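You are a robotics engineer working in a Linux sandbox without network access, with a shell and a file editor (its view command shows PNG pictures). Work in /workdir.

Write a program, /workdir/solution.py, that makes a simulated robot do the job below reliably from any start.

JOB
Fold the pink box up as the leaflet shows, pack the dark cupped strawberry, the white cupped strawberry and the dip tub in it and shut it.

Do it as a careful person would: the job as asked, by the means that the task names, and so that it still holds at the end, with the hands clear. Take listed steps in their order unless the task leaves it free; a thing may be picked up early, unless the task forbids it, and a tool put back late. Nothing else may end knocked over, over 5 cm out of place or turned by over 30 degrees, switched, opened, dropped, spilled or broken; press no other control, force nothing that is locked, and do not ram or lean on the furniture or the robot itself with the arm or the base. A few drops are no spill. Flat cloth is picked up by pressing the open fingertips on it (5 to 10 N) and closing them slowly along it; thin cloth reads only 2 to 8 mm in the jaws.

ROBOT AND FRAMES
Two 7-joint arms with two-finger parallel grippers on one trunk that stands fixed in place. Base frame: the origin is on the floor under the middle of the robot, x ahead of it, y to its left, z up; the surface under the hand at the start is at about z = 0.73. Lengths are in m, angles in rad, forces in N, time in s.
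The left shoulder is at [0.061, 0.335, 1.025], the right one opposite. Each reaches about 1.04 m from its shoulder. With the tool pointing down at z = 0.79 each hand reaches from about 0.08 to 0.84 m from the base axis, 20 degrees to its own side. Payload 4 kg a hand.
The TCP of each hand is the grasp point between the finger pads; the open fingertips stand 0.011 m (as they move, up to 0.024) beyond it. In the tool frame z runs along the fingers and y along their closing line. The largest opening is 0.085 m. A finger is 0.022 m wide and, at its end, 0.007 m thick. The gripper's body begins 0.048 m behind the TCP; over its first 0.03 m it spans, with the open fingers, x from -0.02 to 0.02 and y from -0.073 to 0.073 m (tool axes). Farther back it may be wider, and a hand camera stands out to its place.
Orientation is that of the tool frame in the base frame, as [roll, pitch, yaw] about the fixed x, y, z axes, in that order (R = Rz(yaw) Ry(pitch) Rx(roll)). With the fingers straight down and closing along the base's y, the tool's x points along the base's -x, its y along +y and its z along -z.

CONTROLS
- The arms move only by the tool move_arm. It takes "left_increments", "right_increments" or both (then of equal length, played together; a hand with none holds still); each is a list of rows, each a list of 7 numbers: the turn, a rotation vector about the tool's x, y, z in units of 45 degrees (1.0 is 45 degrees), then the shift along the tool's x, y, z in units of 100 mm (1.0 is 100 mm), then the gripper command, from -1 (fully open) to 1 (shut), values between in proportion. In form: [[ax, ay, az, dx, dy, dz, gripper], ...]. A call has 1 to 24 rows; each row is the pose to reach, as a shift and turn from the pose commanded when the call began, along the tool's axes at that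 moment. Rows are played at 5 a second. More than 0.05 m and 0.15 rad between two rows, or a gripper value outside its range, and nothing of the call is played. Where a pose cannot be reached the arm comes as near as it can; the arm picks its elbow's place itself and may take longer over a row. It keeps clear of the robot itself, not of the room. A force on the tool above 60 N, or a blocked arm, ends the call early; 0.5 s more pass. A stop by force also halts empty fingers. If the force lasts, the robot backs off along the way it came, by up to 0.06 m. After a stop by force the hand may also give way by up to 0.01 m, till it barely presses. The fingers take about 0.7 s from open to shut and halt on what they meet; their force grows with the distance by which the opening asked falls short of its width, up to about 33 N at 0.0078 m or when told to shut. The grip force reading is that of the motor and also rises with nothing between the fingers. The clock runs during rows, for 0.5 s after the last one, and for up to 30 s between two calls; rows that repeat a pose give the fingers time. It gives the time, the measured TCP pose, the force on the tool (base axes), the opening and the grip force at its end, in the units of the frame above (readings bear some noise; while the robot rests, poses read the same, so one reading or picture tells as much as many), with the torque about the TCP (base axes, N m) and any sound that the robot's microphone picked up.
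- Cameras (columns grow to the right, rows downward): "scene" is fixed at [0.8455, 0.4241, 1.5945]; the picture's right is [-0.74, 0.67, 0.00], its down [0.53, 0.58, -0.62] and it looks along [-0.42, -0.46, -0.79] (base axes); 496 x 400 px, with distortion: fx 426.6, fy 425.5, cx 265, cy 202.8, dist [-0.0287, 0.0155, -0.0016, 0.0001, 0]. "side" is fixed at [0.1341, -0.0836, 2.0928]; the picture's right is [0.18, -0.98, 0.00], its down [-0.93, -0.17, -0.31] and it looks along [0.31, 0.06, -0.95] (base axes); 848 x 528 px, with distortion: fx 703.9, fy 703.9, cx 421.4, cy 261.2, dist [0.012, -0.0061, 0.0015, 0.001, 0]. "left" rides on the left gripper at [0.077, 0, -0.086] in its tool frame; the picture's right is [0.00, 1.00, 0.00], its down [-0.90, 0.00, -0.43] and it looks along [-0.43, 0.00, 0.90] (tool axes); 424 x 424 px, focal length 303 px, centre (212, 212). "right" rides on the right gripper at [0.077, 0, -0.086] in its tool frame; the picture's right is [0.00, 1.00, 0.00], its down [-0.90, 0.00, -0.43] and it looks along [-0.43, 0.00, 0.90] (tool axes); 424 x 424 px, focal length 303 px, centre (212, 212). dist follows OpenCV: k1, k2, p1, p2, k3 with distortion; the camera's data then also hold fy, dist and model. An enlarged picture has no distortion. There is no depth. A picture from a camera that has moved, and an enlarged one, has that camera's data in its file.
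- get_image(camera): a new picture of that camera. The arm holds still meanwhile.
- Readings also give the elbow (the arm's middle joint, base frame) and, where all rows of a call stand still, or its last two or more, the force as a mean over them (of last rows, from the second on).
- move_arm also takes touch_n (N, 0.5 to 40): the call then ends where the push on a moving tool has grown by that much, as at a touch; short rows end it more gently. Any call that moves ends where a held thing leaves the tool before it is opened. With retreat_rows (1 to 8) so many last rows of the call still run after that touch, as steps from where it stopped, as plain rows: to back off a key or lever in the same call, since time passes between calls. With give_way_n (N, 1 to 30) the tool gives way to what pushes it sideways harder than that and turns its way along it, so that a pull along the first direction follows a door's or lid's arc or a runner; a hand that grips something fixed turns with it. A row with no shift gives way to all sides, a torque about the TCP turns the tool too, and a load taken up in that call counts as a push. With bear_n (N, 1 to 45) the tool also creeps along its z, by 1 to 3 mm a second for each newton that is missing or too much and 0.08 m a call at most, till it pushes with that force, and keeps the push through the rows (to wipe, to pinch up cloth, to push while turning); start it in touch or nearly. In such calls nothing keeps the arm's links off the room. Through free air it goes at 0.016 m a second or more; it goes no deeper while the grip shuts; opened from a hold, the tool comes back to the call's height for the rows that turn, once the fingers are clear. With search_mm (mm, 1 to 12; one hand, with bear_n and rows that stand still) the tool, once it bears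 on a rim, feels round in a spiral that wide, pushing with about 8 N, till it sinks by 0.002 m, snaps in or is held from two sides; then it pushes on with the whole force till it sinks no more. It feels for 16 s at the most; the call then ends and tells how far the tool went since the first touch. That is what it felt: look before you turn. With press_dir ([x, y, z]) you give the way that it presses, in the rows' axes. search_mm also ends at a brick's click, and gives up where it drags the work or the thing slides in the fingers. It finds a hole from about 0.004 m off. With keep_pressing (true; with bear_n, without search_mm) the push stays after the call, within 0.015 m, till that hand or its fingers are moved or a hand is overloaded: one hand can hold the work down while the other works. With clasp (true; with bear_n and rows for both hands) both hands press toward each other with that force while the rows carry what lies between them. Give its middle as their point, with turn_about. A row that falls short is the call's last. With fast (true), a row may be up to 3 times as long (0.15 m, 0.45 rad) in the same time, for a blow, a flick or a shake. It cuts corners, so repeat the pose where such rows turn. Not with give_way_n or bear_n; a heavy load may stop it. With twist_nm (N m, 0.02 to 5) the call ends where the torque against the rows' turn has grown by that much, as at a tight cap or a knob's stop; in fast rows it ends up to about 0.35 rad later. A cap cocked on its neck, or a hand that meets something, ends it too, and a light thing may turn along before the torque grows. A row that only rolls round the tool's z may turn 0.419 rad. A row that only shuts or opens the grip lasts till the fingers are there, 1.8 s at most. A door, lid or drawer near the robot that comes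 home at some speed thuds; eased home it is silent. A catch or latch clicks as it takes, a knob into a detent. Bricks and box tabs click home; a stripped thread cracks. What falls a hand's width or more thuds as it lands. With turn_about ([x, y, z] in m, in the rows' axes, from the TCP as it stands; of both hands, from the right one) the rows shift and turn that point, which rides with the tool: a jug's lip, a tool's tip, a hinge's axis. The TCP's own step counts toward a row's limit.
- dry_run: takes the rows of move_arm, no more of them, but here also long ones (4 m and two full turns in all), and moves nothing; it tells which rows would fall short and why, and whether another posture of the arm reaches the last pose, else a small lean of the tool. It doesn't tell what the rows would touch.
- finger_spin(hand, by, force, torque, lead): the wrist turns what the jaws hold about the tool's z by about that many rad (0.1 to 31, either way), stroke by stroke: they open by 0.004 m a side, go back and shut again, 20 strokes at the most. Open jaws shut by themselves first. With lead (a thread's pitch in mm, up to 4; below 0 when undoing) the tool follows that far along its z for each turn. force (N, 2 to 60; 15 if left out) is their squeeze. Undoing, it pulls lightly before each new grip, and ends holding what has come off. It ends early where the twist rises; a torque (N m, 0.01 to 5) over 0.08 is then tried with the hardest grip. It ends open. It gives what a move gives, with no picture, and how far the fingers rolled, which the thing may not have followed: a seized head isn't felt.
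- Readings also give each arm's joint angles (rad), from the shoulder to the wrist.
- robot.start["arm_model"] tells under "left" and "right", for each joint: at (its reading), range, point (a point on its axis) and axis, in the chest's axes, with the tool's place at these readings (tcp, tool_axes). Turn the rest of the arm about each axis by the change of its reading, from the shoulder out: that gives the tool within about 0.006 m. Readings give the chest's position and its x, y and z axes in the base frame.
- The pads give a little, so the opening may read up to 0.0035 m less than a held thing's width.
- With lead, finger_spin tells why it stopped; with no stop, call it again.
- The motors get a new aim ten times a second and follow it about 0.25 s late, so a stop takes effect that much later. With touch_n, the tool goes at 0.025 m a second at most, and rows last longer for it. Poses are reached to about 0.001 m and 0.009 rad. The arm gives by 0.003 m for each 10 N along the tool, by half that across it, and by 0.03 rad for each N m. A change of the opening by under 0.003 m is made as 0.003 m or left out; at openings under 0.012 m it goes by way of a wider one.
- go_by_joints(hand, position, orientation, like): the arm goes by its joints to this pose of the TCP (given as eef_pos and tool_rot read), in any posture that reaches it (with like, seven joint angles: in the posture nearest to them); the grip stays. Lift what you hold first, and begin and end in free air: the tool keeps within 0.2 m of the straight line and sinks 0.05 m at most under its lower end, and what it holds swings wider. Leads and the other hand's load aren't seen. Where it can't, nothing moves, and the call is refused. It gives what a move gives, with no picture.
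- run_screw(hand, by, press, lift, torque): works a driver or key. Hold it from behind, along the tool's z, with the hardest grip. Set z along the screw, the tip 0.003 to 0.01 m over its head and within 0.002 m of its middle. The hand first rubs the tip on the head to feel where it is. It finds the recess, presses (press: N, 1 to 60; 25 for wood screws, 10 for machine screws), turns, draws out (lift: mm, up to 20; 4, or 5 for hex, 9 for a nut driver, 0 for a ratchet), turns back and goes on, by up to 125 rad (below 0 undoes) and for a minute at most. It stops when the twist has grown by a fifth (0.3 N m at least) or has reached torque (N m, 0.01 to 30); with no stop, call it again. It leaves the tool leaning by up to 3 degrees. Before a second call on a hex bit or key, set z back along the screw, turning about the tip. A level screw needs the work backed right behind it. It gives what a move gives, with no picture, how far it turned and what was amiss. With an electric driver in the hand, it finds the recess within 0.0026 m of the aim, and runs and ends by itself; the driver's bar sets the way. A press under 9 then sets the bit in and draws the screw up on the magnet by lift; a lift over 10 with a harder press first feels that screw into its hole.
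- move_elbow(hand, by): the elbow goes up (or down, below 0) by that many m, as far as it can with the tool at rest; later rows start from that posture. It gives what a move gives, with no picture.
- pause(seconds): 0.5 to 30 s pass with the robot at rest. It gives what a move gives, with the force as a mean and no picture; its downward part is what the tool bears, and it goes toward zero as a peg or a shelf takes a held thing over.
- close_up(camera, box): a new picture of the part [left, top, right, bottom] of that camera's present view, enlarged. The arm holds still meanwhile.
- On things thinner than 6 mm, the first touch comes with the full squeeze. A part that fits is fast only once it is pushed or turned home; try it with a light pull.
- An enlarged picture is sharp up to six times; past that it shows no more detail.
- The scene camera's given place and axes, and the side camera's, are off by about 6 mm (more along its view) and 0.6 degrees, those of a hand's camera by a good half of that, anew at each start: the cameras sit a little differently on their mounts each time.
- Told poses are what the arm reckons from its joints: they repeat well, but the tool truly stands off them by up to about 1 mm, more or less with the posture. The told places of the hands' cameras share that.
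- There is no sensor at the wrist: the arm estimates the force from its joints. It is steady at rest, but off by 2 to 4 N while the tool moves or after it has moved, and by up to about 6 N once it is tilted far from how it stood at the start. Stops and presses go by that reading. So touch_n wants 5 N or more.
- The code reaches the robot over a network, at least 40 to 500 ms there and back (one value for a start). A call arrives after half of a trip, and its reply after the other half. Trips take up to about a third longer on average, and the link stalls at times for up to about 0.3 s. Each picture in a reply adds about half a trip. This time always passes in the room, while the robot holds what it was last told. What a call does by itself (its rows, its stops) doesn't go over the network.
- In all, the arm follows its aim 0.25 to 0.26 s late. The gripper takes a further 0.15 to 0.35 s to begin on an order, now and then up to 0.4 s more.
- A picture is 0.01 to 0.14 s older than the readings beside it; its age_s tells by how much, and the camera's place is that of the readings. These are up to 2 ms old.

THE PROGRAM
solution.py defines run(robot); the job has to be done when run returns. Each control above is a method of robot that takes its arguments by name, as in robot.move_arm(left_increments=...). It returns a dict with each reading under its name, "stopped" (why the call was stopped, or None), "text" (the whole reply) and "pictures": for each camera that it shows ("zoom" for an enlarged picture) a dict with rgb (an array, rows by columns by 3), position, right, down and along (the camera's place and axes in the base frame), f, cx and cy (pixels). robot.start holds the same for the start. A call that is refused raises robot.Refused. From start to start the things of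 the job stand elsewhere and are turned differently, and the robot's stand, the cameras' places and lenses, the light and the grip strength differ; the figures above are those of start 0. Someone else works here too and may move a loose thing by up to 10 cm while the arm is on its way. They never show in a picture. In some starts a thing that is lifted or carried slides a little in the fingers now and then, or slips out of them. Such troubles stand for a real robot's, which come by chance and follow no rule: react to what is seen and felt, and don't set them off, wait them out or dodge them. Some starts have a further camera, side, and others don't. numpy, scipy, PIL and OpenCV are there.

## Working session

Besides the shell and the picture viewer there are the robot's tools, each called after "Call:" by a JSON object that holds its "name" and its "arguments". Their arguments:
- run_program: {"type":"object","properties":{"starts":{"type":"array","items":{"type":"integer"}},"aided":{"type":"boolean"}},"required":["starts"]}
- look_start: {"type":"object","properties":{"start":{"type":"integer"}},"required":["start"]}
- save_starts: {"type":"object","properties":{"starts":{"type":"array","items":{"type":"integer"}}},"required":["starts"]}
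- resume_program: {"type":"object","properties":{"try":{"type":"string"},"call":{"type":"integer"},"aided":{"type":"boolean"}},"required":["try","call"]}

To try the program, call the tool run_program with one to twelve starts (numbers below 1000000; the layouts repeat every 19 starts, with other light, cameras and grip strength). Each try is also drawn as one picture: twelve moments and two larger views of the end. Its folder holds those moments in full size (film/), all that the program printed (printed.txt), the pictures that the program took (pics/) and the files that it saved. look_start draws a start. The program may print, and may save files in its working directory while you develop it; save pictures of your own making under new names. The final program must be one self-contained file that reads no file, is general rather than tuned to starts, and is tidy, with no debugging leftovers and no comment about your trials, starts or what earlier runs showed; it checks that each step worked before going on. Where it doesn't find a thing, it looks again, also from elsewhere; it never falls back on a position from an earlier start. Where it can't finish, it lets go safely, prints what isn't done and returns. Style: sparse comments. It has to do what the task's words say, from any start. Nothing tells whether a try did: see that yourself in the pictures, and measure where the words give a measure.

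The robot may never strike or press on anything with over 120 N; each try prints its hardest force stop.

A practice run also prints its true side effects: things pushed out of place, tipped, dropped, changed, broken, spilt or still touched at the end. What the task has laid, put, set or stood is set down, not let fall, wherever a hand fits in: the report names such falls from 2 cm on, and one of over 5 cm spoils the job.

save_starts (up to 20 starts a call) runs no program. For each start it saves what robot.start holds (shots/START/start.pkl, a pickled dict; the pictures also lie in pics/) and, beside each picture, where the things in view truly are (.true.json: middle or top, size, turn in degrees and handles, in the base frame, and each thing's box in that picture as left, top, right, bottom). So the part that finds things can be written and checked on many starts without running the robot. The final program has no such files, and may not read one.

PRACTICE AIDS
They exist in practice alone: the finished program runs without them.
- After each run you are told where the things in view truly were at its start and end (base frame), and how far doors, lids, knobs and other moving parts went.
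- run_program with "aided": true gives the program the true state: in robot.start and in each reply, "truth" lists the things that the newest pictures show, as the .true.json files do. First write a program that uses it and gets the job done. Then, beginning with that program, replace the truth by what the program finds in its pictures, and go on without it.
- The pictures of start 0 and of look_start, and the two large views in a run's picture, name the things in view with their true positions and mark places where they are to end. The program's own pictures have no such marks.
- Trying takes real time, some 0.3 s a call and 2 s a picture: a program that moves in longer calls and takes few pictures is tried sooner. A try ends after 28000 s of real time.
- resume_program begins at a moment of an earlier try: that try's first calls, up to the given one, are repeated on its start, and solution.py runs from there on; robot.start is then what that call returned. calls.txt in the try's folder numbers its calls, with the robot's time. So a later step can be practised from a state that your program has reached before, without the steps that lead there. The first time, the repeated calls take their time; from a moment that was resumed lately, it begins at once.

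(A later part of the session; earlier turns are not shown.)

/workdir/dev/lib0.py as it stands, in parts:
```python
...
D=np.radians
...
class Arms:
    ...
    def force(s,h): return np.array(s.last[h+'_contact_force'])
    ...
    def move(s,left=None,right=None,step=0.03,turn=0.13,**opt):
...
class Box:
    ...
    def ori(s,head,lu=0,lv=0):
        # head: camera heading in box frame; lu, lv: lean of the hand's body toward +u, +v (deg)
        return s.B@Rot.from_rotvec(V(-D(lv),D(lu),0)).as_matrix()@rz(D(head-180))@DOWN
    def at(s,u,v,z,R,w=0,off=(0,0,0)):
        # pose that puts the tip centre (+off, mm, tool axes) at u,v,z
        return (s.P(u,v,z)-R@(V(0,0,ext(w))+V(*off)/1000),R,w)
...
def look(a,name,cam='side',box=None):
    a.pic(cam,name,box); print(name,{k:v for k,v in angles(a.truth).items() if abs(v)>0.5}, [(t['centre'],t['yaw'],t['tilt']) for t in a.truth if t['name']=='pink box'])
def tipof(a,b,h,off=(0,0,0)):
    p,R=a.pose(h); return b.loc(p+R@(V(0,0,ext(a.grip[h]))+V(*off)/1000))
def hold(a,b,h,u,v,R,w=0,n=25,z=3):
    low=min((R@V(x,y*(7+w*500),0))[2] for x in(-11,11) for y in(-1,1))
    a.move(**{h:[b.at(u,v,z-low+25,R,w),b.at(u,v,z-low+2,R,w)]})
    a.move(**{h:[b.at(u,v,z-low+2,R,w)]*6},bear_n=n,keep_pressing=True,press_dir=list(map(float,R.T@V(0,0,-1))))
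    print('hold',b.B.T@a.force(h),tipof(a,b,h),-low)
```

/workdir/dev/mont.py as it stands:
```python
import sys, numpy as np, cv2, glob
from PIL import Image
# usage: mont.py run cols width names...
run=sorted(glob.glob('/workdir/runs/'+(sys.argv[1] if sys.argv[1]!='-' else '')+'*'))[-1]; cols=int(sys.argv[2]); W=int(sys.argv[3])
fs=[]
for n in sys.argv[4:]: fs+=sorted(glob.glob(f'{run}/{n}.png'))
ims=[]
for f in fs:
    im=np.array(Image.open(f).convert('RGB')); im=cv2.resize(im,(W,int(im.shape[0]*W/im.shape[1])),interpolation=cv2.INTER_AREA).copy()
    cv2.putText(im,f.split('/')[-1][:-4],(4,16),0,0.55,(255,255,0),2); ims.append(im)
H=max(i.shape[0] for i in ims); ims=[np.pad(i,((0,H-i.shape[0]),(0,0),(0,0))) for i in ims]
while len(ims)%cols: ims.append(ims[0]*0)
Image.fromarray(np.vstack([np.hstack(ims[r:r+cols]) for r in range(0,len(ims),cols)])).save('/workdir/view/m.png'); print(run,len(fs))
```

Call:
{"name": "resume_program", "arguments": {"try": "002_start0", "call": 1, "aided": true}}

```text
start 0: the program ran to its end; ended at 65 s after 51 calls; force stops 0; side effects: berry box is still touched; picture: runs/012_start0/film.png
truly, at the start (base frame, m): pink box middle [0.491, 0.044, 0.731], turned 12.0 degrees; dark cupped strawberry middle [0.613, -0.218, 0.752], turned 55.0 degrees; pink box inside top [0.491, 0.045, 0.733], turned 12.0 degrees; white cupped strawberry middle [0.573, -0.275, 0.752], turned 55.0 degrees; dip tub middle [0.533, -0.333, 0.749], turned -35.0 degrees; pink box back wall middle [0.47, 0.143, 0.731], turned to -0.0 degrees (shut 90.0, open 0.0); pink box left back ear middle [0.357, 0.118, 0.731], turned to 0.0 degrees (shut 90.0, open 0.0); pink box left side middle [0.377, 0.02, 0.731], turned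 to -0.0 degrees (shut 90.0, open 0.0); pink box lid middle [0.45, 0.237, 0.731], turned to 0.0 degrees (shut 90.0, open 0.0); pink box right back ear middle [0.584, 0.166, 0.731], turned to 0.0 degrees (shut 90.0, open 0.0); pink box left lid wing middle [0.346, 0.218, 0.731], turned to 0.0 degrees (shut 90.0, open 0.0); pink box right side middle [0.605, 0.068, 0.731], turned to 0.0 degrees (shut 90.0, open 0.0); pink box front wall middle [0.512, -0.055, 0.731], turned to -0.0 degrees (shut 90.0, open 0.0); order tray middle [0.573, -0.276, 0.735], turned -35.0 degrees; pink box left front ear middle [0.399, -0.08, 0.731], turned to -0.0 degrees (shut 90.0, open 0.0); pink box right lid wing middle [0.553, 0.262, 0.731], turned to 0.0 degrees (shut 90.0, open 0.0)
truly, at the end (base frame, m): pink box middle [0.497, 0.042, 0.731], turned 13.0 degrees; dark cupped strawberry middle [0.613, -0.218, 0.752], turned 55.0 degrees; pink box inside top [0.497, 0.044, 0.733], turned 13.0 degrees; white cupped strawberry middle [0.573, -0.275, 0.752], turned 55.0 degrees; dip tub middle [0.533, -0.333, 0.749], turned -35.0 degrees; pink box left side middle [0.385, 0.017, 0.74], turned to 21.4 degrees (shut 90.0, open 0.0); pink box back wall middle [0.475, 0.141, 0.731], turned to 0.2 degrees (shut 90.0, open 0.0); pink box left front ear middle [0.408, -0.083, 0.74], turned to -0.0 degrees (shut 90.0, open 0.0); pink box right side middle [0.611, 0.067, 0.732], turned to 0.2 degrees (shut 90.0, open 0.0); pink box right back ear middle [0.588, 0.166, 0.732], turned to 0.2 degrees (shut 90.0, open 0.0); pink box left back ear middle [0.364, 0.116, 0.74], turned to 0.2 degrees (shut 90.0, open 0.0); pink box front wall middle [0.519, -0.057, 0.732], turned to -0.0 degrees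 (shut 90.0, open 0.0); pink box lid middle [0.454, 0.235, 0.732], turned to -0.1 degrees (shut 90.0, open 0.0); pink box right front ear middle [0.633, -0.033, 0.732], turned to -0.0 degrees (shut 90.0, open 0.0); pink box wall top middle [0.525, -0.084, 0.732], turned to -0.0 degrees (shut 90.0, open 0.0); pink box right lid wing middle [0.557, 0.261, 0.732], turned to 0.0 degrees (shut 90.0, open 0.0)
truly, parts that move: pink box back wall turns from 90 (shut) to 0 (open) degrees: -0 at the start, -0 to 0.2 on the way, 0.2 at the end; pink box left back ear turns from 90 (shut) to 0 (open) degrees: 0 at the start, 0 to 0.2 on the way, 0.2 at the end; pink box left side turns from 90 (shut) to 0 (open) degrees: -0 at the start, -0 to 49.5 on the way, 21.4 at the end; pink box lid turns from 90 (shut) to 0 (open) degrees: 0 at the start, -0.1 to 0 on the way, -0.1 at the end; pink box right back ear turns from 90 (shut) to 0 (open) degrees: 0 at the start, 0 to 0.2 on the way, 0.2 at the end; pink box left lid wing turns from 90 (shut) to 0 (open) degrees: 0 at the start, 0 to 0 on the way, 0 at the end; pink box right side turns from 90 (shut) to 0 (open) degrees: 0 at the start, 0 to 0.2 on the way, 0.2 at the end; pink box front wall turns from 90 (shut) to 0 (open) degrees: -0 at the start, -0 to -0 on the way, -0 at the end
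hold [-8.82  9.03 43.9 ] [19.44 30.19  6.72] 5.802185664867595
STOP stopped in row 1 (right hand): the force on the tool changed by as muc
back -134.0 [-138.29  -25.73   -0.62] [-8.05  1.1   1.4 ] 45.01205609080738
  4 ang 2.1 rad 49.0 fr 6.0 ft 0.9
  8 ang 5.2 rad 48.4 fr 7.3 ft 2.4
  12 ang 8.2 rad 48.0 fr 5.2 ft 1.7
  16 ang 11.5 rad 47.7 fr 5.5 ft 3.9
  20 ang 14.6 rad 47.0 fr 6.6 ft 4.1
  24 ang 24.7 rad 42.1 fr 0.3 ft 1.1
back {} [([0.494, 0.043, 0.731], 12.0, 0)]
back2 {} [([0.494, 0.043, 0.731], 12.0, 0)]
STOP stopped in row 1 (right hand): the force on the tool changed by as muc
inner -131.0 [-136.1   -25.48   -0.29] [-8.88 -0.87  3.  ] 44.20296444158582
  4 ang 1.4 rad 49.3 fr 6.4 ft 0.4
  8 ang 4.8 rad 48.6 fr 7.4 ft 2.9
  12 ang 7.6 rad 48.2 fr 8.1 ft 2.6
  16 ang 11.6 rad 47.7 fr 6.8 ft 5.3
  20 ang 14.5 rad 47.5 fr 6.6 ft 4.9
  24 ang 17.1 rad 47.3 fr 8.0 ft 5.5
  28 ang 21.3 rad 47.0 fr 9.4 ft 4.8
  32 ang 26.2 rad 46.9 fr 7.0 ft 4.8
  36 ang 29.5 rad 46.5 fr 8.2 ft 5.0
  40 ang 34.2 rad 46.7 fr 7.5 ft 4.0
  44 ang 38.9 rad 46.7 fr 9.1 ft 4.4
  48 ang 42.6 rad 46.4 fr 8.4 ft 5.3
  52 ang 47.1 rad 46.8 fr 8.8 ft 5.5
  56 ang 51.7 rad 46.7 fr 8.0 ft 5.6
inner {'left side': 49.5} [([0.497, 0.042, 0.731], 13.0, 0)]
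inner2 {'left side': 21.4} [([0.497, 0.042, 0.731], 13.0, 0)]
```

```bash
cd /workdir
cat dev/lib0.py > solution.py; cat >> solution.py <<'E'
def run(robot):
    a=Arms(robot); b=Box((0.497,0.042),D(13))
    ZB=[290,190,500,380]
    R=b.ori(270,-25,-10); v=-40; w=0; off=(0,-7,0)
    tip=lambda:tipof(a,b,'right',off); F=lambda:b.B.T@a.force('right')
    a.move(right=[b.at(-170,v,90,R,0.06,off)])
    a.move(right=[b.at(-170,v,60,R,w,off)]*4)
    a.move(right=[b.at(-150,v,8,R,w,off),b.at(-134,v,8,R,w,off)],step=0.01)
    cur=15
    for th,lu in((70,-10),(90,0),(105,5),(120,10),(135,15),(150,20)):
        pts=[b.at(-91.5-38*np.cos(D(x))-1.5,v,1.5+38*np.sin(D(x)),b.ori(270,np.interp(x,[20,th],[-25,lu]),-10),w,off) for x in np.arange(cur,th+1,5)]
        a.move(right=pts); print(th,tip(),F()); look(a,f'p{th}',box=ZB)
        cur=max(15,th-65)
        a.move(right=pts[::-1][:14]); look(a,f'q{th}',box=ZB)
        if th==90: robot.pause(seconds=20); look(a,f'r{th}',box=ZB)
    robot.pause(seconds=20); look(a,'end',box=ZB)
E
```

```text
(no output)
```

Call:
{"name": "resume_program", "arguments": {"try": "012_start0", "call": 51, "aided": true}}

```text
start 0: the program ran to its end; ended at 159 s after 31 calls; force stops 0; side effects: berry box is still touched; berry box left side is still touched; picture: runs/013_start0/film.png
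truly, at the start (base frame, m): pink box middle [0.491, 0.044, 0.731], turned 12.0 degrees; dark cupped strawberry middle [0.613, -0.218, 0.752], turned 55.0 degrees; pink box inside top [0.491, 0.045, 0.733], turned 12.0 degrees; white cupped strawberry middle [0.573, -0.275, 0.752], turned 55.0 degrees; dip tub middle [0.533, -0.333, 0.749], turned -35.0 degrees; pink box back wall middle [0.47, 0.143, 0.731], turned to -0.0 degrees (shut 90.0, open 0.0); pink box left back ear middle [0.357, 0.118, 0.731], turned to 0.0 degrees (shut 90.0, open 0.0); pink box left side middle [0.377, 0.02, 0.731], turned to -0.0 degrees (shut 90.0, open 0.0); pink box lid middle [0.45, 0.237, 0.731], turned to 0.0 degrees (shut 90.0, open 0.0); pink box right back ear middle [0.584, 0.166, 0.731], turned to 0.0 degrees (shut 90.0, open 0.0); pink box left lid wing middle [0.346, 0.218, 0.731], turned to 0.0 degrees (shut 90.0, open 0.0); pink box right side middle [0.605, 0.068, 0.731], turned to 0.0 degrees (shut 90.0, open 0.0); pink box front wall middle [0.512, -0.055, 0.731], turned to -0.0 degrees (shut 90.0, open 0.0); order tray middle [0.573, -0.276, 0.735], turned -35.0 degrees; pink box left front ear middle [0.399, -0.08, 0.731], turned to -0.0 degrees (shut 90.0, open 0.0); pink box right lid wing middle [0.553, 0.262, 0.731], turned to 0.0 degrees (shut 90.0, open 0.0)
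truly, at the end (base frame, m): pink box middle [0.499, 0.041, 0.731], turned 13.0 degrees; dark cupped strawberry middle [0.613, -0.218, 0.752], turned 55.0 degrees; pink box inside top [0.498, 0.043, 0.733], turned 13.0 degrees; white cupped strawberry middle [0.573, -0.275, 0.752], turned 55.0 degrees; dip tub middle [0.533, -0.333, 0.749], turned -35.0 degrees; pink box left side middle [0.409, 0.021, 0.756], turned to 90.3 degrees (shut 90.0, open 0.0); pink box back wall middle [0.476, 0.14, 0.731], turned to 0.3 degrees (shut 90.0, open 0.0); pink box left front ear middle [0.429, -0.079, 0.756], turned to -6.5 degrees (shut 90.0, open 0.0); pink box right side middle [0.612, 0.067, 0.732], turned to 0.2 degrees (shut 90.0, open 0.0); pink box right back ear middle [0.59, 0.165, 0.732], turned to 0.3 degrees (shut 90.0, open 0.0); pink box left back ear middle [0.384, 0.119, 0.756], turned to -6.5 degrees (shut 90.0, open 0.0); pink box front wall middle [0.521, -0.057, 0.732], turned to 0.0 degrees (shut 90.0, open 0.0); pink box wall top middle [0.527, -0.085, 0.732], turned to -0.0 degrees (shut 90.0, open 0.0); pink box lid middle [0.455, 0.234, 0.732], turned to -0.3 degrees (shut 90.0, open 0.0); pink box inner wall middle [0.533, -0.111, 0.732], turned to -0.0 degrees (shut 90.0, open 0.0); pink box right front ear middle [0.634, -0.033, 0.732], turned to -0.0 degrees (shut 90.0, open 0.0)
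truly, parts that move: pink box back wall turns from 90 (shut) to 0 (open) degrees: -0 at the start, -0 to 0.3 on the way, 0.3 at the end; pink box left back ear turns from 90 (shut) to 0 (open) degrees: 0 at the start, -16.7 to 0.2 on the way, -6.5 at the end; pink box left side turns from 90 (shut) to 0 (open) degrees: -0 at the start, -0 to 142.9 on the way, 90.3 at the end; pink box lid turns from 90 (shut) to 0 (open) degrees: 0 at the start, -0.3 to 0 on the way, -0.3 at the end; pink box right back ear turns from 90 (shut) to 0 (open) degrees: 0 at the start, 0 to 0.3 on the way, 0.3 at the end; pink box left lid wing turns from 90 (shut) to 0 (open) degrees: 0 at the start, 0 to 0 on the way, 0 at the end; pink box right side turns from 90 (shut) to 0 (open) degrees: 0 at the start, 0 to 0.2 on the way, 0.2 at the end; pink box front wall turns from 90 (shut) to 0 (open) degrees: -0 at the start, -0 to -0 on the way, 0 at the end
70 [-108.65  -40.35   37.15] [-2.23  1.44  1.  ]
p70 {'left side': 75.6} [([0.498, 0.042, 0.731], 13.0, 0)]
q70 {'left side': 37.5} [([0.498, 0.042, 0.731], 13.0, 0)]
90 [-94.19 -40.42  40.02] [-2.4  -0.16  0.4 ]
p90 {'left side': 94.9} [([0.498, 0.042, 0.731], 13.0, 0)]
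q90 {'left side': 48.0} [([0.498, 0.042, 0.731], 13.0, 0)]
r90 {'left side': 48.0} [([0.498, 0.042, 0.731], 13.0, 0)]
105 [-84.18 -40.64  38.73] [-1.23  0.9   1.  ]
p105 {'left side': 107.6} [([0.498, 0.042, 0.731], 13.0, 0)]
q105 {'left side': 55.3} [([0.498, 0.042, 0.731], 13.0, 0)]
120 [-75.02 -40.74  35.1 ] [-2.61  2.04  1.2 ]
p120 {'left side': 120.2} [([0.498, 0.042, 0.731], 13.0, 0)]
q120 {'left side': 65.0} [([0.498, 0.042, 0.731], 13.0, 0)]
135 [-66.86 -40.81  29.36] [-1.31  1.43  3.5 ]
p135 {'left side': 134.3} [([0.498, 0.042, 0.731], 13.0, 0)]
q135 {'left side': 78.1} [([0.498, 0.042, 0.731], 13.0, 0)]
150 [-62.58 -40.29  24.84] [-7.08 -0.01  9.  ]
p150 {'left side': 142.9, 'left front ear': -16.7, 'left back ear': -16.7} [([0.498, 0.042, 0.731], 13.0, 0)]
q150 {'left side': 89.9, 'left front ear': -6.5, 'left back ear': -6.5} [([0.498, 0.042, 0.731], 13.0, 0)]
end {'left side': 90.3, 'left front ear': -6.5, 'left back ear': -6.5} [([0.499, 0.041, 0.731], 13.0, 0)]
```

```bash
cd /workdir; python3 dev/mont.py - 3 500 p90 q90 p120 q120 p150 end
```

```text
/workdir/runs/013_start0 6
```

View /workdir/view/m.png

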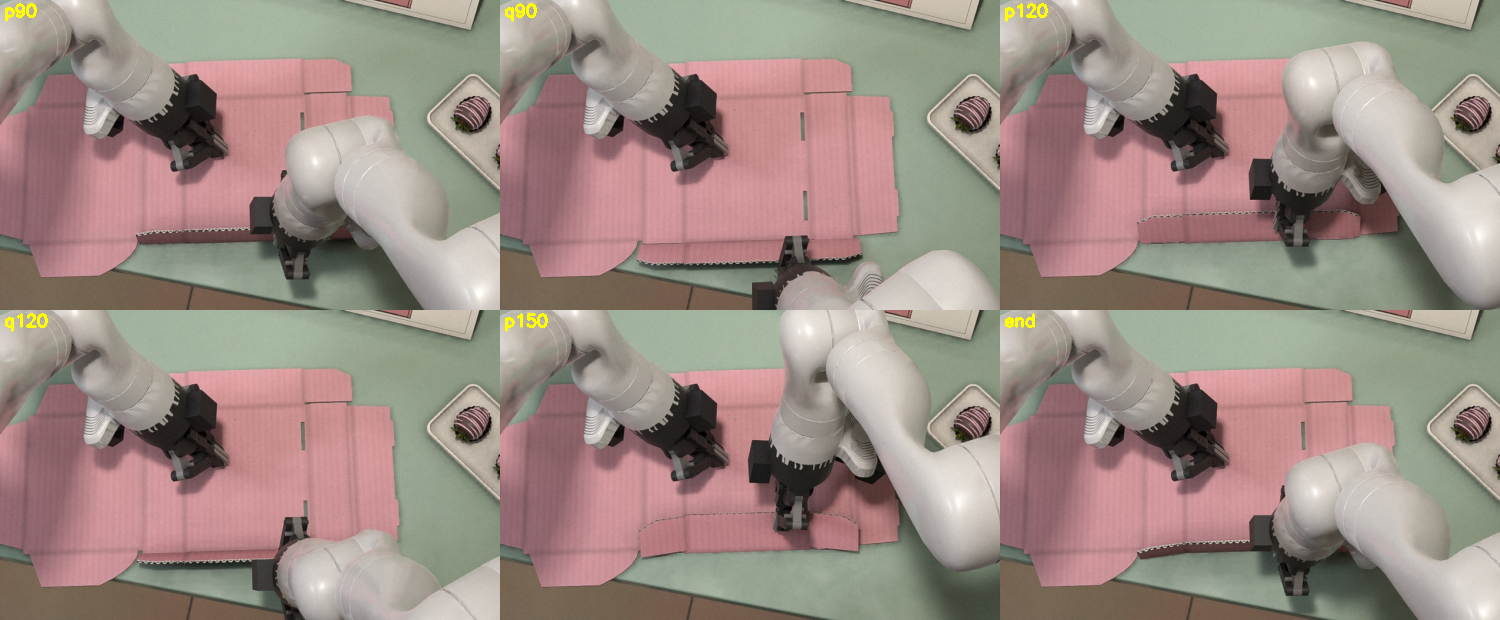

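```bash
cd /workdir
cat > dev/core.py <<'E'
import numpy as np
import cv2
from scipy.spatial.transform import Rotation

TABLE = 0.730
HANDS = ('left', 'right')
DOWN = np.diag([-1.0, 1.0, -1.0])


def vec(*a):
    return np.array(a, float)


def turn(x=0.0, y=0.0, z=0.0):
    return Rotation.from_rotvec([x, y, z], degrees=True).as_matrix()


def sind(a):
    return np.sin(np.radians(a))


def cosd(a):
    return np.cos(np.radians(a))


def reach(w):
    """How far the fingertips stand beyond the TCP at opening w (mm)."""
    return np.sqrt(57.15 ** 2 - (w / 2 - 5.3) ** 2) - 32.9


class Frame:
    """A place on the table; local coordinates are in mm, angles in degrees."""

    def __init__(self, x, y, yaw):
        self.x, self.y, self.yaw = x, y, yaw
        self.o, self.R = vec(x, y, TABLE), turn(z=yaw)

    def world(self, p):
        return self.o + np.asarray(p, float) @ self.R.T / 1000

    def local(self, p):
        return (np.asarray(p, float) - self.o) @ self.R * 1000

    def pose(self, tip, head, lean=(0, 0), w=0.0, off=(0, 0)):
        """Tool pose with its camera toward head and its body leaning along lean. The point
        that lies off from the middle of the fingertips (local axes, upright) comes to tip."""
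        tilt = self.R @ turn(-lean[1], lean[0])
        p = self.world(tip) - tilt @ vec(off[0], off[1], -reach(w)) / 1000
        return p, tilt @ turn(z=head - 180) @ DOWN, w


class Arms:
    def __init__(self, robot):
        self.robot, self.last = robot, robot.start
        self.aim = {h: (*self.pose(h), self.opening(h)) for h in HANDS}

    def pose(self, h):
        return (np.array(self.last[h + '_eef_pos']),
                Rotation.from_euler('xyz', self.last[h + '_tool_rot']).as_matrix())

    def opening(self, h):
        return self.last[h + '_opening'] * 1000

    def force(self, h):
        return np.array(self.last[h + '_contact_force'])

    def rows(self, h, way, step, spin):
        p, R, w = self.aim[h]
        out = []
        for p1, R1, w1 in way:
            rv = Rotation.from_matrix(R.T @ R1).as_rotvec()
            n = int(np.ceil(max(np.linalg.norm(p1 - p) * 1000 / step, np.linalg.norm(rv) / spin, 1) - 1e-6))
            out += [(p + (p1 - p) * t, R @ Rotation.from_rotvec(rv * t).as_matrix(), w + (w1 - w) * t)
                    for t in np.arange(1, n + 1) / n]
            p, R, w = p1, R1, w1
        return out

    def move(self, step=30, spin=0.145, **args):
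        """Takes each named hand through its list of poses; False if the move was stopped."""
        ways = {h: self.rows(h, args.pop(h), step, spin) for h in HANDS if h in args}
        n = max(map(len, ways.values()))
        for i in range(0, n, 24):
            part = {h: (way + way[-1:] * n)[i:min(i + 24, n)] for h, way in ways.items()}
            for h, way in part.items():
                p0, R0, _ = self.aim[h]
                args[h + '_increments'] = [
                    np.r_[Rotation.from_matrix(R0.T @ R).as_rotvec(degrees=True) / 45, R0.T @ (p - p0) * 10,
                          np.clip(1 - 2 * w / 85, -1, 1)].tolist() for p, R, w in way]
            self.last = self.robot.move_arm(**args)
            self.note()
            for h, way in part.items():
                self.aim[h] = (*self.pose(h), way[-1][2]) if self.last['stopped'] else way[-1]
            if self.last['stopped']:
                return False
        return True

    def note(self):
        pass

    def heading(self, h, R):
        """The camera's heading, counted on the wrist's free range."""
        head = np.degrees(np.arctan2(R[1, 0] + R[0, 1], R[0, 0] - R[1, 1]))
        low = 145 if h == 'left' else 170
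        return (head - low) % 360 + low

    def route(self, h, goal, height):
        """Poses that lead up to a height, across (turning the free way round) and down to goal."""
        p0, R0, w0 = self.aim[h]
        p1, R1, w1 = goal
        h0, h1 = self.heading(h, R0), self.heading(h, R1)
        tilt0, tilt1 = (Rotation.from_matrix(R @ DOWN.T @ turn(z=180 - a)).as_rotvec() for R, a in ((R0, h0), (R1, h1)))
        a, b = (vec(p[0], p[1], max(p[2], TABLE + height / 1000)) for p in (p0, p1))
        n = int(max(abs(h1 - h0) / 8, np.linalg.norm(b - a) / 0.045, np.linalg.norm(tilt1 - tilt0) / 0.1)) + 1
        way = [(a, R0, w0)] if a[2] > p0[2] + 0.002 else []
        for t in np.arange(1, n + 1) / n:
            R = Rotation.from_rotvec(tilt0 + (tilt1 - tilt0) * t).as_matrix() @ turn(z=h0 + (h1 - h0) * t - 180) @ DOWN
            way.append((a + (b - a) * t, R, w1))
        return way + [goal]

    def go(self, height=110, **goals):
        return self.move(step=48, **{h: self.route(h, g, height) for h, g in goals.items()})
E
cat > dev/dbg.py <<'E'

import pickle
from PIL import Image
np.set_printoptions(precision=1, suppress=True, linewidth=170)
KNOWN=('time','left','right','chest')
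def _note(self):
    for l in self.last['text'].split('\n'):
        if not l.startswith(KNOWN): print('   >>',self.last['time'],l[:200])
Arms.note=_note
PIV={'pink box back wall':(0,76.5),'pink box front wall':(0,-76.5),'pink box left side':(-91.5,0),'pink box right side':(91.5,0)}
def true_box(truth,prev=None):
    A=[];Bq=[]
    th={t['name']:t for t in truth}
    for n,q in PIV.items():
        if n in th: A.append(q); Bq.append(th[n]['pivot'][:2])
    if 'pink box' in th: A.append((0,0)); Bq.append(th['pink box']['centre'][:2])
    ax=[np.degrees(np.arctan2(th[n]['axis'][1],th[n]['axis'][0])) for n in('pink box back wall','pink box lid','pink box lid flap') if n in th]
    for n,q in (('pink box lid',125.8),('pink box lid flap',269)):
        if n in th and abs(th[n]['pivot'][2]-0.7315)<0.002: A.append((0,q)); Bq.append(th[n]['pivot'][:2])
    if len(A)<2: print('no truth'); return prev
    A=np.array(A)/1000;Bq=np.array(Bq); a=A-A.mean(0); b=Bq-Bq.mean(0)
    yaw=np.arctan2((a[:,0]*b[:,1]-a[:,1]*b[:,0]).sum(),(a*b).sum())
    c=Bq.mean(0)-turn(z=np.degrees(yaw))[:2,:2]@A.mean(0)
    return Frame(c[0],c[1],np.degrees(yaw))
def snap(robot,name,box,cam='side',span=170,at=(0,20,20)):
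    p=robot.start['pictures'].get(cam) if 'side' in robot.start['pictures'] else None
    c=CAMS[cam]; q=box.world(at)-c['position']; z=q@c['along']; x=c['f']*(q@c['right'])/z+c['cx']; y=c['f']*(q@c['down'])/z+c['cy']; s=c['f']*span/1000/z
    H,W=c['shape']
    r=robot.close_up(camera=cam,box=[int(max(0,x-s*1.3)),int(max(0,y-s*.8)),int(min(W,x+s*1.3)),int(min(H,y+s*.8))])
    Image.fromarray(r['pictures']['zoom']['rgb']).save(name+'.png')
    if 'truth' not in r: return box
    nb=true_box(r['truth'],box)
    print(name,'t',r['time'],{t['name'][9:]:t['now'] for t in r['truth'] if abs(t.get('now',0))>1},'box',box.local(nb.o)[:2],round(nb.yaw-box.yaw,1),[t['tilt'] for t in r['truth'] if t['name']=='pink box'])
    global TRUTH; TRUTH=r['truth']
    return nb
CAMS={}
def cams(robot):
    for c in('side','scene'):
        p=robot.start['pictures'].get(c) or robot.get_image(camera=c)['pictures'][c]
        CAMS[c]={k:(np.array(v) if k in('position','right','down','along') else v) for k,v in p.items() if k!='rgb'}; CAMS[c]['shape']=p['rgb'].shape[:2]
def tip_of(arms,box,h,off=(0,0)):
    p,R=arms.pose(h); return box.local(p+R[:,2]*reach(arms.opening(h))/1000)+vec(*off,0)
E
cat > dev/fold.py <<'E'


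def hold(arms, box, h, at, head, lean, z=3.0, press=11.0, brace=(0, 0)):
    """Presses the shut fingertips on the card, with a sideways force of brace (N) on it."""
    z += 9 * sind(np.hypot(*lean))
    tip = vec(at[0], at[1], z)
    arms.go(**{h: box.pose(tip + (0, 0, 12), head, lean)})
    back = box.local(vec(0.06, 0.335 if h == 'left' else -0.335, 0))[:2] - tip[:2]
    shift = vec(*back / np.linalg.norm(back) * 0.4 * press, -press)
    arms.move(step=4, **{h: [box.pose(tip, head, lean), box.pose(tip + shift, head, lean)]})
    print('hold', box.R.T @ arms.force(h), tip_of(arms, box, h))
    shift[:2] += np.clip(((box.R.T @ arms.force(h))[:2] + brace) * 0.5, -5, 5)
    arms.move(**{h: [box.pose(tip + shift, head, lean)] * 2})
    print('hold', box.R.T @ arms.force(h), tip_of(arms, box, h))


def let_go(arms, box, h):
    p, R = arms.pose(h)
    arms.move(step=8, **{h: [(p + (0, 0, 0.004), R, arms.aim[h][2]), (p + (0, 0, 0.012), R, arms.aim[h][2])]})


def raise_panel(arms, box, h, hinge, out, length, head, angle, w=45.0):
    """Lifts a flat panel by friction on its edge, takes it anew from below and bends it to angle."""
    hinge, out = vec(*hinge), vec(*out)

    def pad(r, z):
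        return box.pose((*(hinge + out * r), z), head, out * 4.7, w, out * w / 2)

    arms.go(**{h: pad(length + 5, 12)})
    low, r = -0.6, length - 6.5
    arms.move(step=4, **{h: [pad(length + 4, low + 0.6), pad(length + 1, low), pad(r + 2, low), pad(r, low), pad(r, low)]})
    push = (box.R.T @ arms.force(h))[:2] @ out
    edge = (tip_of(arms, box, h)[:2] - hinge) @ out + w / 2
    print('edge', round(edge, 1), box.R.T @ arms.force(h), tip_of(arms, box, h))
    r -= np.clip((8.5 - push) * 0.6, -2, 3)
    arms.move(**{h: [pad(r, low)] + [pad(r * cosd(a), low + r * sind(a)) for a in np.r_[3:30:3, 30:56:5]]})
    print('lifted', box.R.T @ arms.force(h), tip_of(arms, box, h))
    depth = 11
    way = [pad(length * cosd(30) + 2, length * sind(50)), pad(length + 3, length * sind(35)), pad(length + 3, 2)]
    way += [pad(length * cosd(a) + 1.5 * sind(a), max(2, length * sind(a) + 1.5 - depth)) for a in range(18, 91, 8)]
    r = length - depth
    over = [pad(r * cosd(a) + 1.5 * sind(a), r * sind(a) + 1.5 - 1.5 * cosd(a)) for a in np.linspace(90, angle, 8)[1:]]
    arms.move(step=12, **{h: way + over})
    print('bent', box.R.T @ arms.force(h), tip_of(arms, box, h))
    if DBG: snap(arms.robot, 'over%d' % arms.last['time'], box)
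    arms.move(**{h: over[-2::-2] + [pad(16, r + 2), pad(20, length + 12)]})


def turn_ear(arms, box, h, su, sv, head, angle=137):
    """Sweeps the shut fingers round an ear's upright hinge."""
    def at(a, z=14, r=40.0):
        along, normal = vec(-su * sind(a), sv * cosd(a)), vec(su * cosd(a), sv * sind(a))
        half = 7 * abs(normal[0]) + 11 * abs(normal[1])
        return box.pose((*(vec(su * 92.5, sv * 73.2) + along * r + normal * (half + 1.5)), z), head)

    arms.go(**{h: at(-28, 62)})
    arms.move(step=16, **{h: [at(-28)] + [at(a) for a in np.linspace(-10, angle, 14)]})
    if DBG: snap(arms.robot, 'ear%d' % arms.last['time'], box)
    arms.move(step=16, **{h: [at(a) for a in np.linspace(angle, 65, 5)[1:]] + [at(65, 62)]})
E
cat > dev/x.py <<'E'

DBG=True
def run(robot):
    cams(robot)
    arms=Arms(robot); box=true_box(robot.start['truth'])
    arms.go(height=200,left=box.pose((-100,120,150),90,(0,0),45),right=box.pose((0,-120,150),270))
    hold(arms,box,'right',(15,-40),270,(0,-25),brace=(-4,0))
    raise_panel(arms,box,'left',(-91.5,35),(-1,0),49.3,90,137)
    box=snap(robot,'s1',box)
    let_go(arms,box,'right')
    hold(arms,box,'right',(-15,-40),270,(0,-25),brace=(4,0))
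    raise_panel(arms,box,'left',(91.5,35),(1,0),49.3,90,137)
    box=snap(robot,'s2',box)
    turn_ear(arms,box,'left',1,1,90)
    turn_ear(arms,box,'left',-1,1,90)
    let_go(arms,box,'right')
    arms.go(left=box.pose((0,120,100),90),right=box.pose((0,-140,100),270))
    box=snap(robot,'s3',box)
E
cat > dev/b.sh <<'E'
cd /workdir; cat dev/core.py dev/fold.py dev/dbg.py dev/x.py > solution.py; python3 -m py_compile solution.py; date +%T
E
sh dev/b.sh; python3 - <<'E'
import sys; sys.path.insert(0,'/workdir/dev')
from core import *
f=Frame(0,0,10)
for h in (0,90,200,270):
    R=f.pose((0,0,0),h,(10,-25))[1]; print(h,Arms.heading(None,'left',R))
E
```

```text
00:00:14
0 370.0
90 460.0
200 210.0
270 280.0
```

Call:
{"name": "resume_program", "arguments": {"try": "002_start0", "call": 1, "aided": true}}

```text
start 0: the program crashed; ended at 27 s after 12 calls; force stops 0; side effects: berry box is still touched; picture: runs/014_start0/film.png
truly, at the start (base frame, m): pink box middle [0.491, 0.044, 0.731], turned 12.0 degrees; dark cupped strawberry middle [0.613, -0.218, 0.752], turned 55.0 degrees; pink box inside top [0.491, 0.045, 0.733], turned 12.0 degrees; white cupped strawberry middle [0.573, -0.275, 0.752], turned 55.0 degrees; dip tub middle [0.533, -0.333, 0.749], turned -35.0 degrees; pink box back wall middle [0.47, 0.143, 0.731], turned to -0.0 degrees (shut 90.0, open 0.0); pink box left back ear middle [0.357, 0.118, 0.731], turned to 0.0 degrees (shut 90.0, open 0.0); pink box left side middle [0.377, 0.02, 0.731], turned to -0.0 degrees (shut 90.0, open 0.0); pink box lid middle [0.45, 0.237, 0.731], turned to 0.0 degrees (shut 90.0, open 0.0); pink box right back ear middle [0.584, 0.166, 0.731], turned to 0.0 degrees (shut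 90.0, open 0.0); pink box left lid wing middle [0.346, 0.218, 0.731], turned to 0.0 degrees (shut 90.0, open 0.0); pink box right side middle [0.605, 0.068, 0.731], turned to 0.0 degrees (shut 90.0, open 0.0); pink box front wall middle [0.512, -0.055, 0.731], turned to -0.0 degrees (shut 90.0, open 0.0); order tray middle [0.573, -0.276, 0.735], turned -35.0 degrees; pink box left front ear middle [0.399, -0.08, 0.731], turned to -0.0 degrees (shut 90.0, open 0.0); pink box right lid wing middle [0.553, 0.262, 0.731], turned to 0.0 degrees (shut 90.0, open 0.0)
truly, at the end (base frame, m): pink box middle [0.492, 0.045, 0.731], turned 11.0 degrees; dark cupped strawberry middle [0.613, -0.218, 0.752], turned 55.0 degrees; pink box inside top [0.492, 0.046, 0.733], turned 11.0 degrees; white cupped strawberry middle [0.573, -0.275, 0.752], turned 55.0 degrees; dip tub middle [0.533, -0.333, 0.749], turned -35.0 degrees; pink box front wall middle [0.511, -0.055, 0.731], turned to 0.0 degrees (shut 90.0, open 0.0); pink box wall top middle [0.517, -0.082, 0.732], turned to -0.0 degrees (shut 90.0, open 0.0); pink box left side middle [0.378, 0.022, 0.731], turned to 0.0 degrees (shut 90.0, open 0.0); pink box back wall middle [0.473, 0.144, 0.731], turned to 0.0 degrees (shut 90.0, open 0.0); pink box left back ear middle [0.359, 0.121, 0.732], turned to 0.0 degrees (shut 90.0, open 0.0); pink box inner wall middle [0.522, -0.109, 0.732], turned to -0.0 degrees (shut 90.0, open 0.0); pink box right side middle [0.606, 0.067, 0.731], turned to 0.0 degrees (shut 90.0, open 0.0); pink box right front ear middle [0.626, -0.034, 0.732], turned to 0.0 degrees (shut 90.0, open 0.0); pink box left front ear middle [0.398, -0.078, 0.732], turned to 0.0 degrees (shut 90.0, open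 0.0); pink box lid middle [0.454, 0.238, 0.732], turned to -0.0 degrees (shut 90.0, open 0.0); pink box right back ear middle [0.587, 0.166, 0.732], turned to 0.0 degrees (shut 90.0, open 0.0)
truly, parts that move: pink box back wall turns from 90 (shut) to 0 (open) degrees: -0 at the start, -0 to -0 on the way, 0 at the end; pink box left back ear turns from 90 (shut) to 0 (open) degrees: 0 at the start, 0 to 0 on the way, 0 at the end; pink box left side turns from 90 (shut) to 0 (open) degrees: -0 at the start, -0 to -0 on the way, 0 at the end; pink box lid turns from 90 (shut) to 0 (open) degrees: 0 at the start, 0 to 0 on the way, -0 at the end; pink box right back ear turns from 90 (shut) to 0 (open) degrees: 0 at the start, 0 to 0 on the way, 0 at the end; pink box left lid wing turns from 90 (shut) to 0 (open) degrees: 0 at the start, 0 to 0 on the way, -0 at the end; pink box right side turns from 90 (shut) to 0 (open) degrees: 0 at the start, 0 to 0 on the way, 0 at the end; pink box front wall turns from 90 (shut) to 0 (open) degrees: -0 at the start, -0 to -0 on the way, 0 at the end
hold [ 0.3  2.5 15.7] [ 15.4 -40.3   6.4]
hold [ 3.3  2.1 15.1] [ 15.3 -40.2   6.4]
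edge 48.0 [-7.6 -0.5 -0.4] [-117.    34.9    1.7]
lifted [-1.7 -1.1 -0.9] [-93.8  35.4  36.3]
bent [-0.8  0.1 -0.9] [-41.9  34.8  30.8]
Traceback (most recent call last):
  File "solution.py", line 230, in run
    raise_panel(arms,box,'left',(-91.5,35),(-1,0),49.3,90,137)
    ~~~~~~~~~~~^^^^^^^^^^^^^^^^^^^^^^^^^^^^^^^^^^^^^^^^^^^^^^^
  File "solution.py", line 166, in raise_panel
    if DBG: snap(arms.robot, 'over%d' % arms.last['time'], box)
            ~~~~^^^^^^^^^^^^^^^^^^^^^^^^^^^^^^^^^^^^^^^^^^^^^^^
  File "solution.py", line 213, in snap
    print(name,'t',r['time'],{t['name'][9:]:t['now'] for t in r['truth'] if abs(t.get('now',0))>1},'box',box.local(nb.o)[:2],round(nb.yaw-box.yaw,1),[t['tilt'] for t in r['truth'] if t['name']=='pink box'])
                   ~^^^^^^^^
KeyError: 'time'
```

```bash
cd /workdir; python3 dev/mont.py - 3 480 'over*' s2 'ear*' s3
```

```text
/workdir/runs/014_start0 1
```

View /workdir/view/m.png

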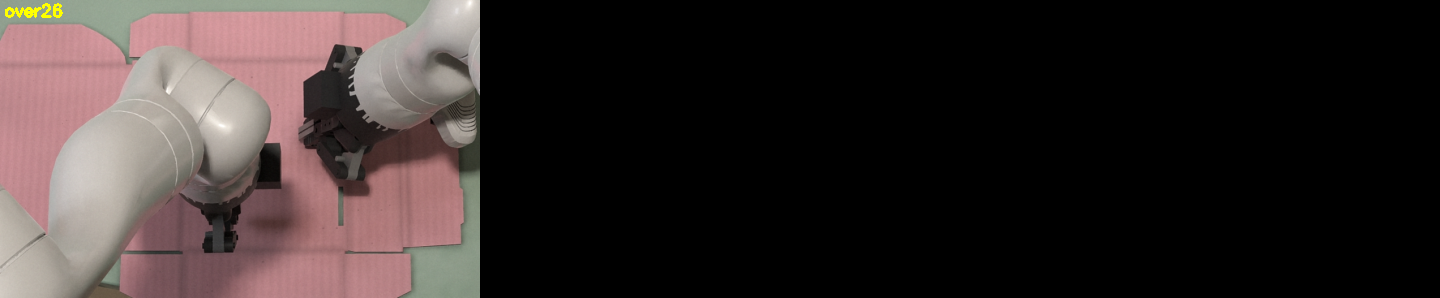

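```bash
cd /workdir; sed -i "s/print(name,'t',r\['time'\],/print(name,/" dev/dbg.py
sed -i "s/press=11.0/press=27.0/; s/\* 0.4 \* press/* 0.2 * press/; s/arms.move(step=4, \*\*{h: \[box.pose(tip, head, lean), box/arms.move(step=6, **{h: [box.pose(tip, head, lean), box/" dev/fold.py; sh dev/b.sh
```

```text
00:02:29
```

Call:
{"name": "resume_program", "arguments": {"try": "002_start0", "call": 1, "aided": true}}

```text
start 0: the program ran to its end; ended at 75 s after 36 calls; force stops 0; side effects: none; picture: runs/015_start0/film.png
truly, at the start (base frame, m): pink box middle [0.491, 0.044, 0.731], turned 12.0 degrees; dark cupped strawberry middle [0.613, -0.218, 0.752], turned 55.0 degrees; pink box inside top [0.491, 0.045, 0.733], turned 12.0 degrees; white cupped strawberry middle [0.573, -0.275, 0.752], turned 55.0 degrees; dip tub middle [0.533, -0.333, 0.749], turned -35.0 degrees; pink box back wall middle [0.47, 0.143, 0.731], turned to -0.0 degrees (shut 90.0, open 0.0); pink box left back ear middle [0.357, 0.118, 0.731], turned to 0.0 degrees (shut 90.0, open 0.0); pink box left side middle [0.377, 0.02, 0.731], turned to -0.0 degrees (shut 90.0, open 0.0); pink box lid middle [0.45, 0.237, 0.731], turned to 0.0 degrees (shut 90.0, open 0.0); pink box right back ear middle [0.584, 0.166, 0.731], turned to 0.0 degrees (shut 90.0, open 0.0); pink box left lid wing middle [0.346, 0.218, 0.731], turned to 0.0 degrees (shut 90.0, open 0.0); pink box right side middle [0.605, 0.068, 0.731], turned to 0.0 degrees (shut 90.0, open 0.0); pink box front wall middle [0.512, -0.055, 0.731], turned to -0.0 degrees (shut 90.0, open 0.0); order tray middle [0.573, -0.276, 0.735], turned -35.0 degrees; pink box left front ear middle [0.399,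 -0.08, 0.731], turned to -0.0 degrees (shut 90.0, open 0.0); pink box right lid wing middle [0.553, 0.262, 0.731], turned to 0.0 degrees (shut 90.0, open 0.0)
truly, at the end (base frame, m): pink box middle [0.491, 0.044, 0.732], turned 12.0 degrees; dark cupped strawberry middle [0.613, -0.218, 0.752], turned 55.0 degrees; pink box inside top [0.491, 0.045, 0.733], turned 12.0 degrees; white cupped strawberry middle [0.573, -0.275, 0.752], turned 55.0 degrees; dip tub middle [0.533, -0.333, 0.749], turned -35.0 degrees; pink box wall top middle [0.518, -0.083, 0.732], turned to -0.0 degrees (shut 90.0, open 0.0); pink box inner wall middle [0.523, -0.11, 0.732], turned to -0.0 degrees (shut 90.0, open 0.0); pink box back wall middle [0.47, 0.143, 0.732], turned to -0.0 degrees (shut 90.0, open 0.0); pink box left back ear middle [0.397, 0.108, 0.765], turned to 70.7 degrees (shut 90.0, open 0.0); pink box right back ear middle [0.552, 0.142, 0.765], turned to 67.4 degrees (shut 90.0, open 0.0); pink box front wall middle [0.512, -0.055, 0.732], turned to 0.1 degrees (shut 90.0, open 0.0); pink box lid middle [0.451, 0.237, 0.731], turned to 0.0 degrees (shut 90.0, open 0.0); pink box right front ear middle [0.612, -0.036, 0.753], turned to 0.0 degrees (shut 90.0, open 0.0); pink box left front ear middle [0.412, -0.077, 0.754], turned to 0.0 degrees (shut 90.0, open 0.0); pink box left lid wing middle [0.347, 0.218, 0.731], turned to 0.0 degrees (shut 90.0, open 0.0); pink box right lid wing middle [0.554, 0.261, 0.731], turned to 0.0 degrees (shut 90.0, open 0.0)
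truly, parts that move: pink box back wall turns from 90 (shut) to 0 (open) degrees: -0 at the start, -0 to 0.1 on the way, -0 at the end; pink box left back ear turns from 90 (shut) to 0 (open) degrees: 0 at the start, 0 to 132.8 on the way, 70.7 at the end; pink box left side turns from 90 (shut) to 0 (open) degrees: -0 at the start, -0 to 130.9 on the way, 64.3 at the end; pink box lid turns from 90 (shut) to 0 (open) degrees: 0 at the start, -0.1 to 0 on the way, 0 at the end; pink box right back ear turns from 90 (shut) to 0 (open) degrees: 0 at the start, 0 to 132.1 on the way, 67.4 at the end; pink box left lid wing turns from 90 (shut) to 0 (open) degrees: 0 at the start, 0 to 0 on the way, 0 at the end; pink box right side turns from 90 (shut) to 0 (open) degrees: 0 at the start, 0 to 130.6 on the way, 63.6 at the end; pink box front wall turns from 90 (shut) to 0 (open) degrees: -0 at the start, -0 to 0.1 on the way, 0.1 at the end
hold [-6.5 -3.7 41.5] [ 16.  -40.8   6.5]
hold [ 0.3  2.4 40.4] [ 15.9 -40.8   6.6]
edge 48.1 [-6.9 -0.3 -0.5] [-117.1   34.9    1.8]
lifted [-11.4  -0.9   3.3] [-100.6   35.4   37. ]
bent [-1.3 -0.8  2.2] [-42.8  34.3  33.6]
over27 {'left side': 130.9} box [ 0.6 -0.1] -0.2 [0]
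s1 {'left side': 67.1} box [ 0.5 -0.1] -0.1 [0]
hold [-8.3 -2.4 43.5] [-14.8 -40.    6.4]
hold [-3.7 -1.1 44.3] [-14.8 -40.1   6.4]
edge 47.3 [ 8.1 -1.5 -0.3] [116.3  34.7   2.5]
lifted [ 8.1 -1.5  0.3] [98.3 35.1 39.1]
bent [ 2.9 -0.8  3.4] [42.6 34.4 33.1]
over50 {'right side': 130.6, 'left side': 67.1} box [-0.4  0.1] 0.1 [0]
s2 {'right side': 66.9, 'left side': 67.1} box [-0.4  0.1] 0.1 [0]
ear58 {'right back ear': 132.0, 'right side': 65.6, 'left side': 67.1} box [ 0.2 -0. ] 0.0 [0]
ear68 {'left back ear': 132.8, 'left side': 65.5, 'right side': 63.6, 'right back ear': 67.4} box [ 0.4 -0.1] -0.2 [0]
s3 {'left back ear': 70.7, 'right back ear': 67.4} box [ 0.3 -0.1] -0.3 [0]
```

```bash
cd /workdir; python3 dev/mont.py - 3 480 'over*' s2 'ear*' s3
```

```text
/workdir/runs/015_start0 6
```

View /workdir/view/m.png

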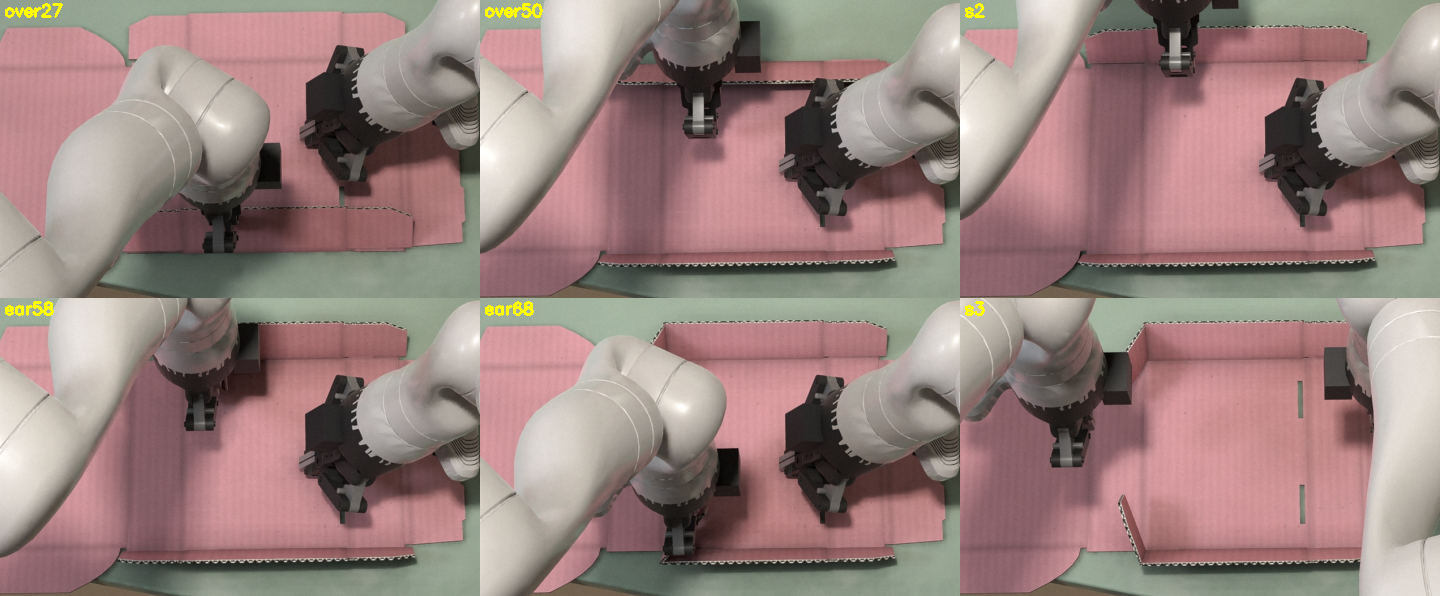

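```bash
cd /workdir; cat runs/015_start0/calls.txt | tr '\n' ';'; cat > dev/x.py <<'E'

DBG=True
def run(robot):
    cams(robot)
    arms=Arms(robot); box=Frame(0.491,0.044,12)
    hinge,out,w,head,h=vec(91.5,35),vec(1,0),45,90,'left'
    def pad(r, z): return box.pose((*(hinge + out * r), z), head, out * 4.7, w, out * w / 2)
    r=38.3
    def arc(a0,a1): return [pad(r * cosd(a) + 1.5 * sind(a), r * sind(a) + 1.5 - 1.5 * cosd(a)) for a in np.linspace(a0, a1, 7)]
    arms.move(left=[pad(30,60),pad(30,38)])
    for i,(ang,dw) in enumerate(((137,0),(137,0),(137,12),(147,0),(147,0),(157,0))):
        arms.move(left=arc(90,ang))
        if dw: robot.pause(seconds=dw)
        print(ang,dw,box.R.T@arms.force(h)); snap(robot,f'p{i}',box)
        arms.move(left=arc(ang,90)+[pad(30,38)]); snap(robot,f'q{i}',box)
E
sh dev/b.sh
```

```text
1 0.1 s close_up;2 0.2 s get_image;3 0.3 s get_image;4 5.8 s move_arm;5 8.9 s move_arm;6 10.9 s move_arm;7 12.9 s move_arm;8 13.9 s move_arm;9 15.6 s move_arm;10 18.0 s move_arm;11 21.7 s move_arm;12 27.1 s move_arm;13 27.2 s close_up;14 29.9 s move_arm;15 29.9 s close_up;16 32.1 s move_arm;17 33.6 s move_arm;18 35.6 s move_arm;19 36.6 s move_arm;20 38.9 s move_arm;21 41.2 s move_arm;22 45.0 s move_arm;23 50.4 s move_arm;24 50.5 s close_up;25 52.4 s move_arm;26 52.5 s close_up;27 54.7 s move_arm;28 58.7 s move_arm;29 58.8 s close_up;30 61.1 s move_arm;31 63.8 s move_arm;32 68.5 s move_arm;33 68.6 s close_up;34 70.9 s move_arm;35 72.5 s move_arm;36 74.7 s move_arm;37 74.8 s close_up;00:05:02
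```

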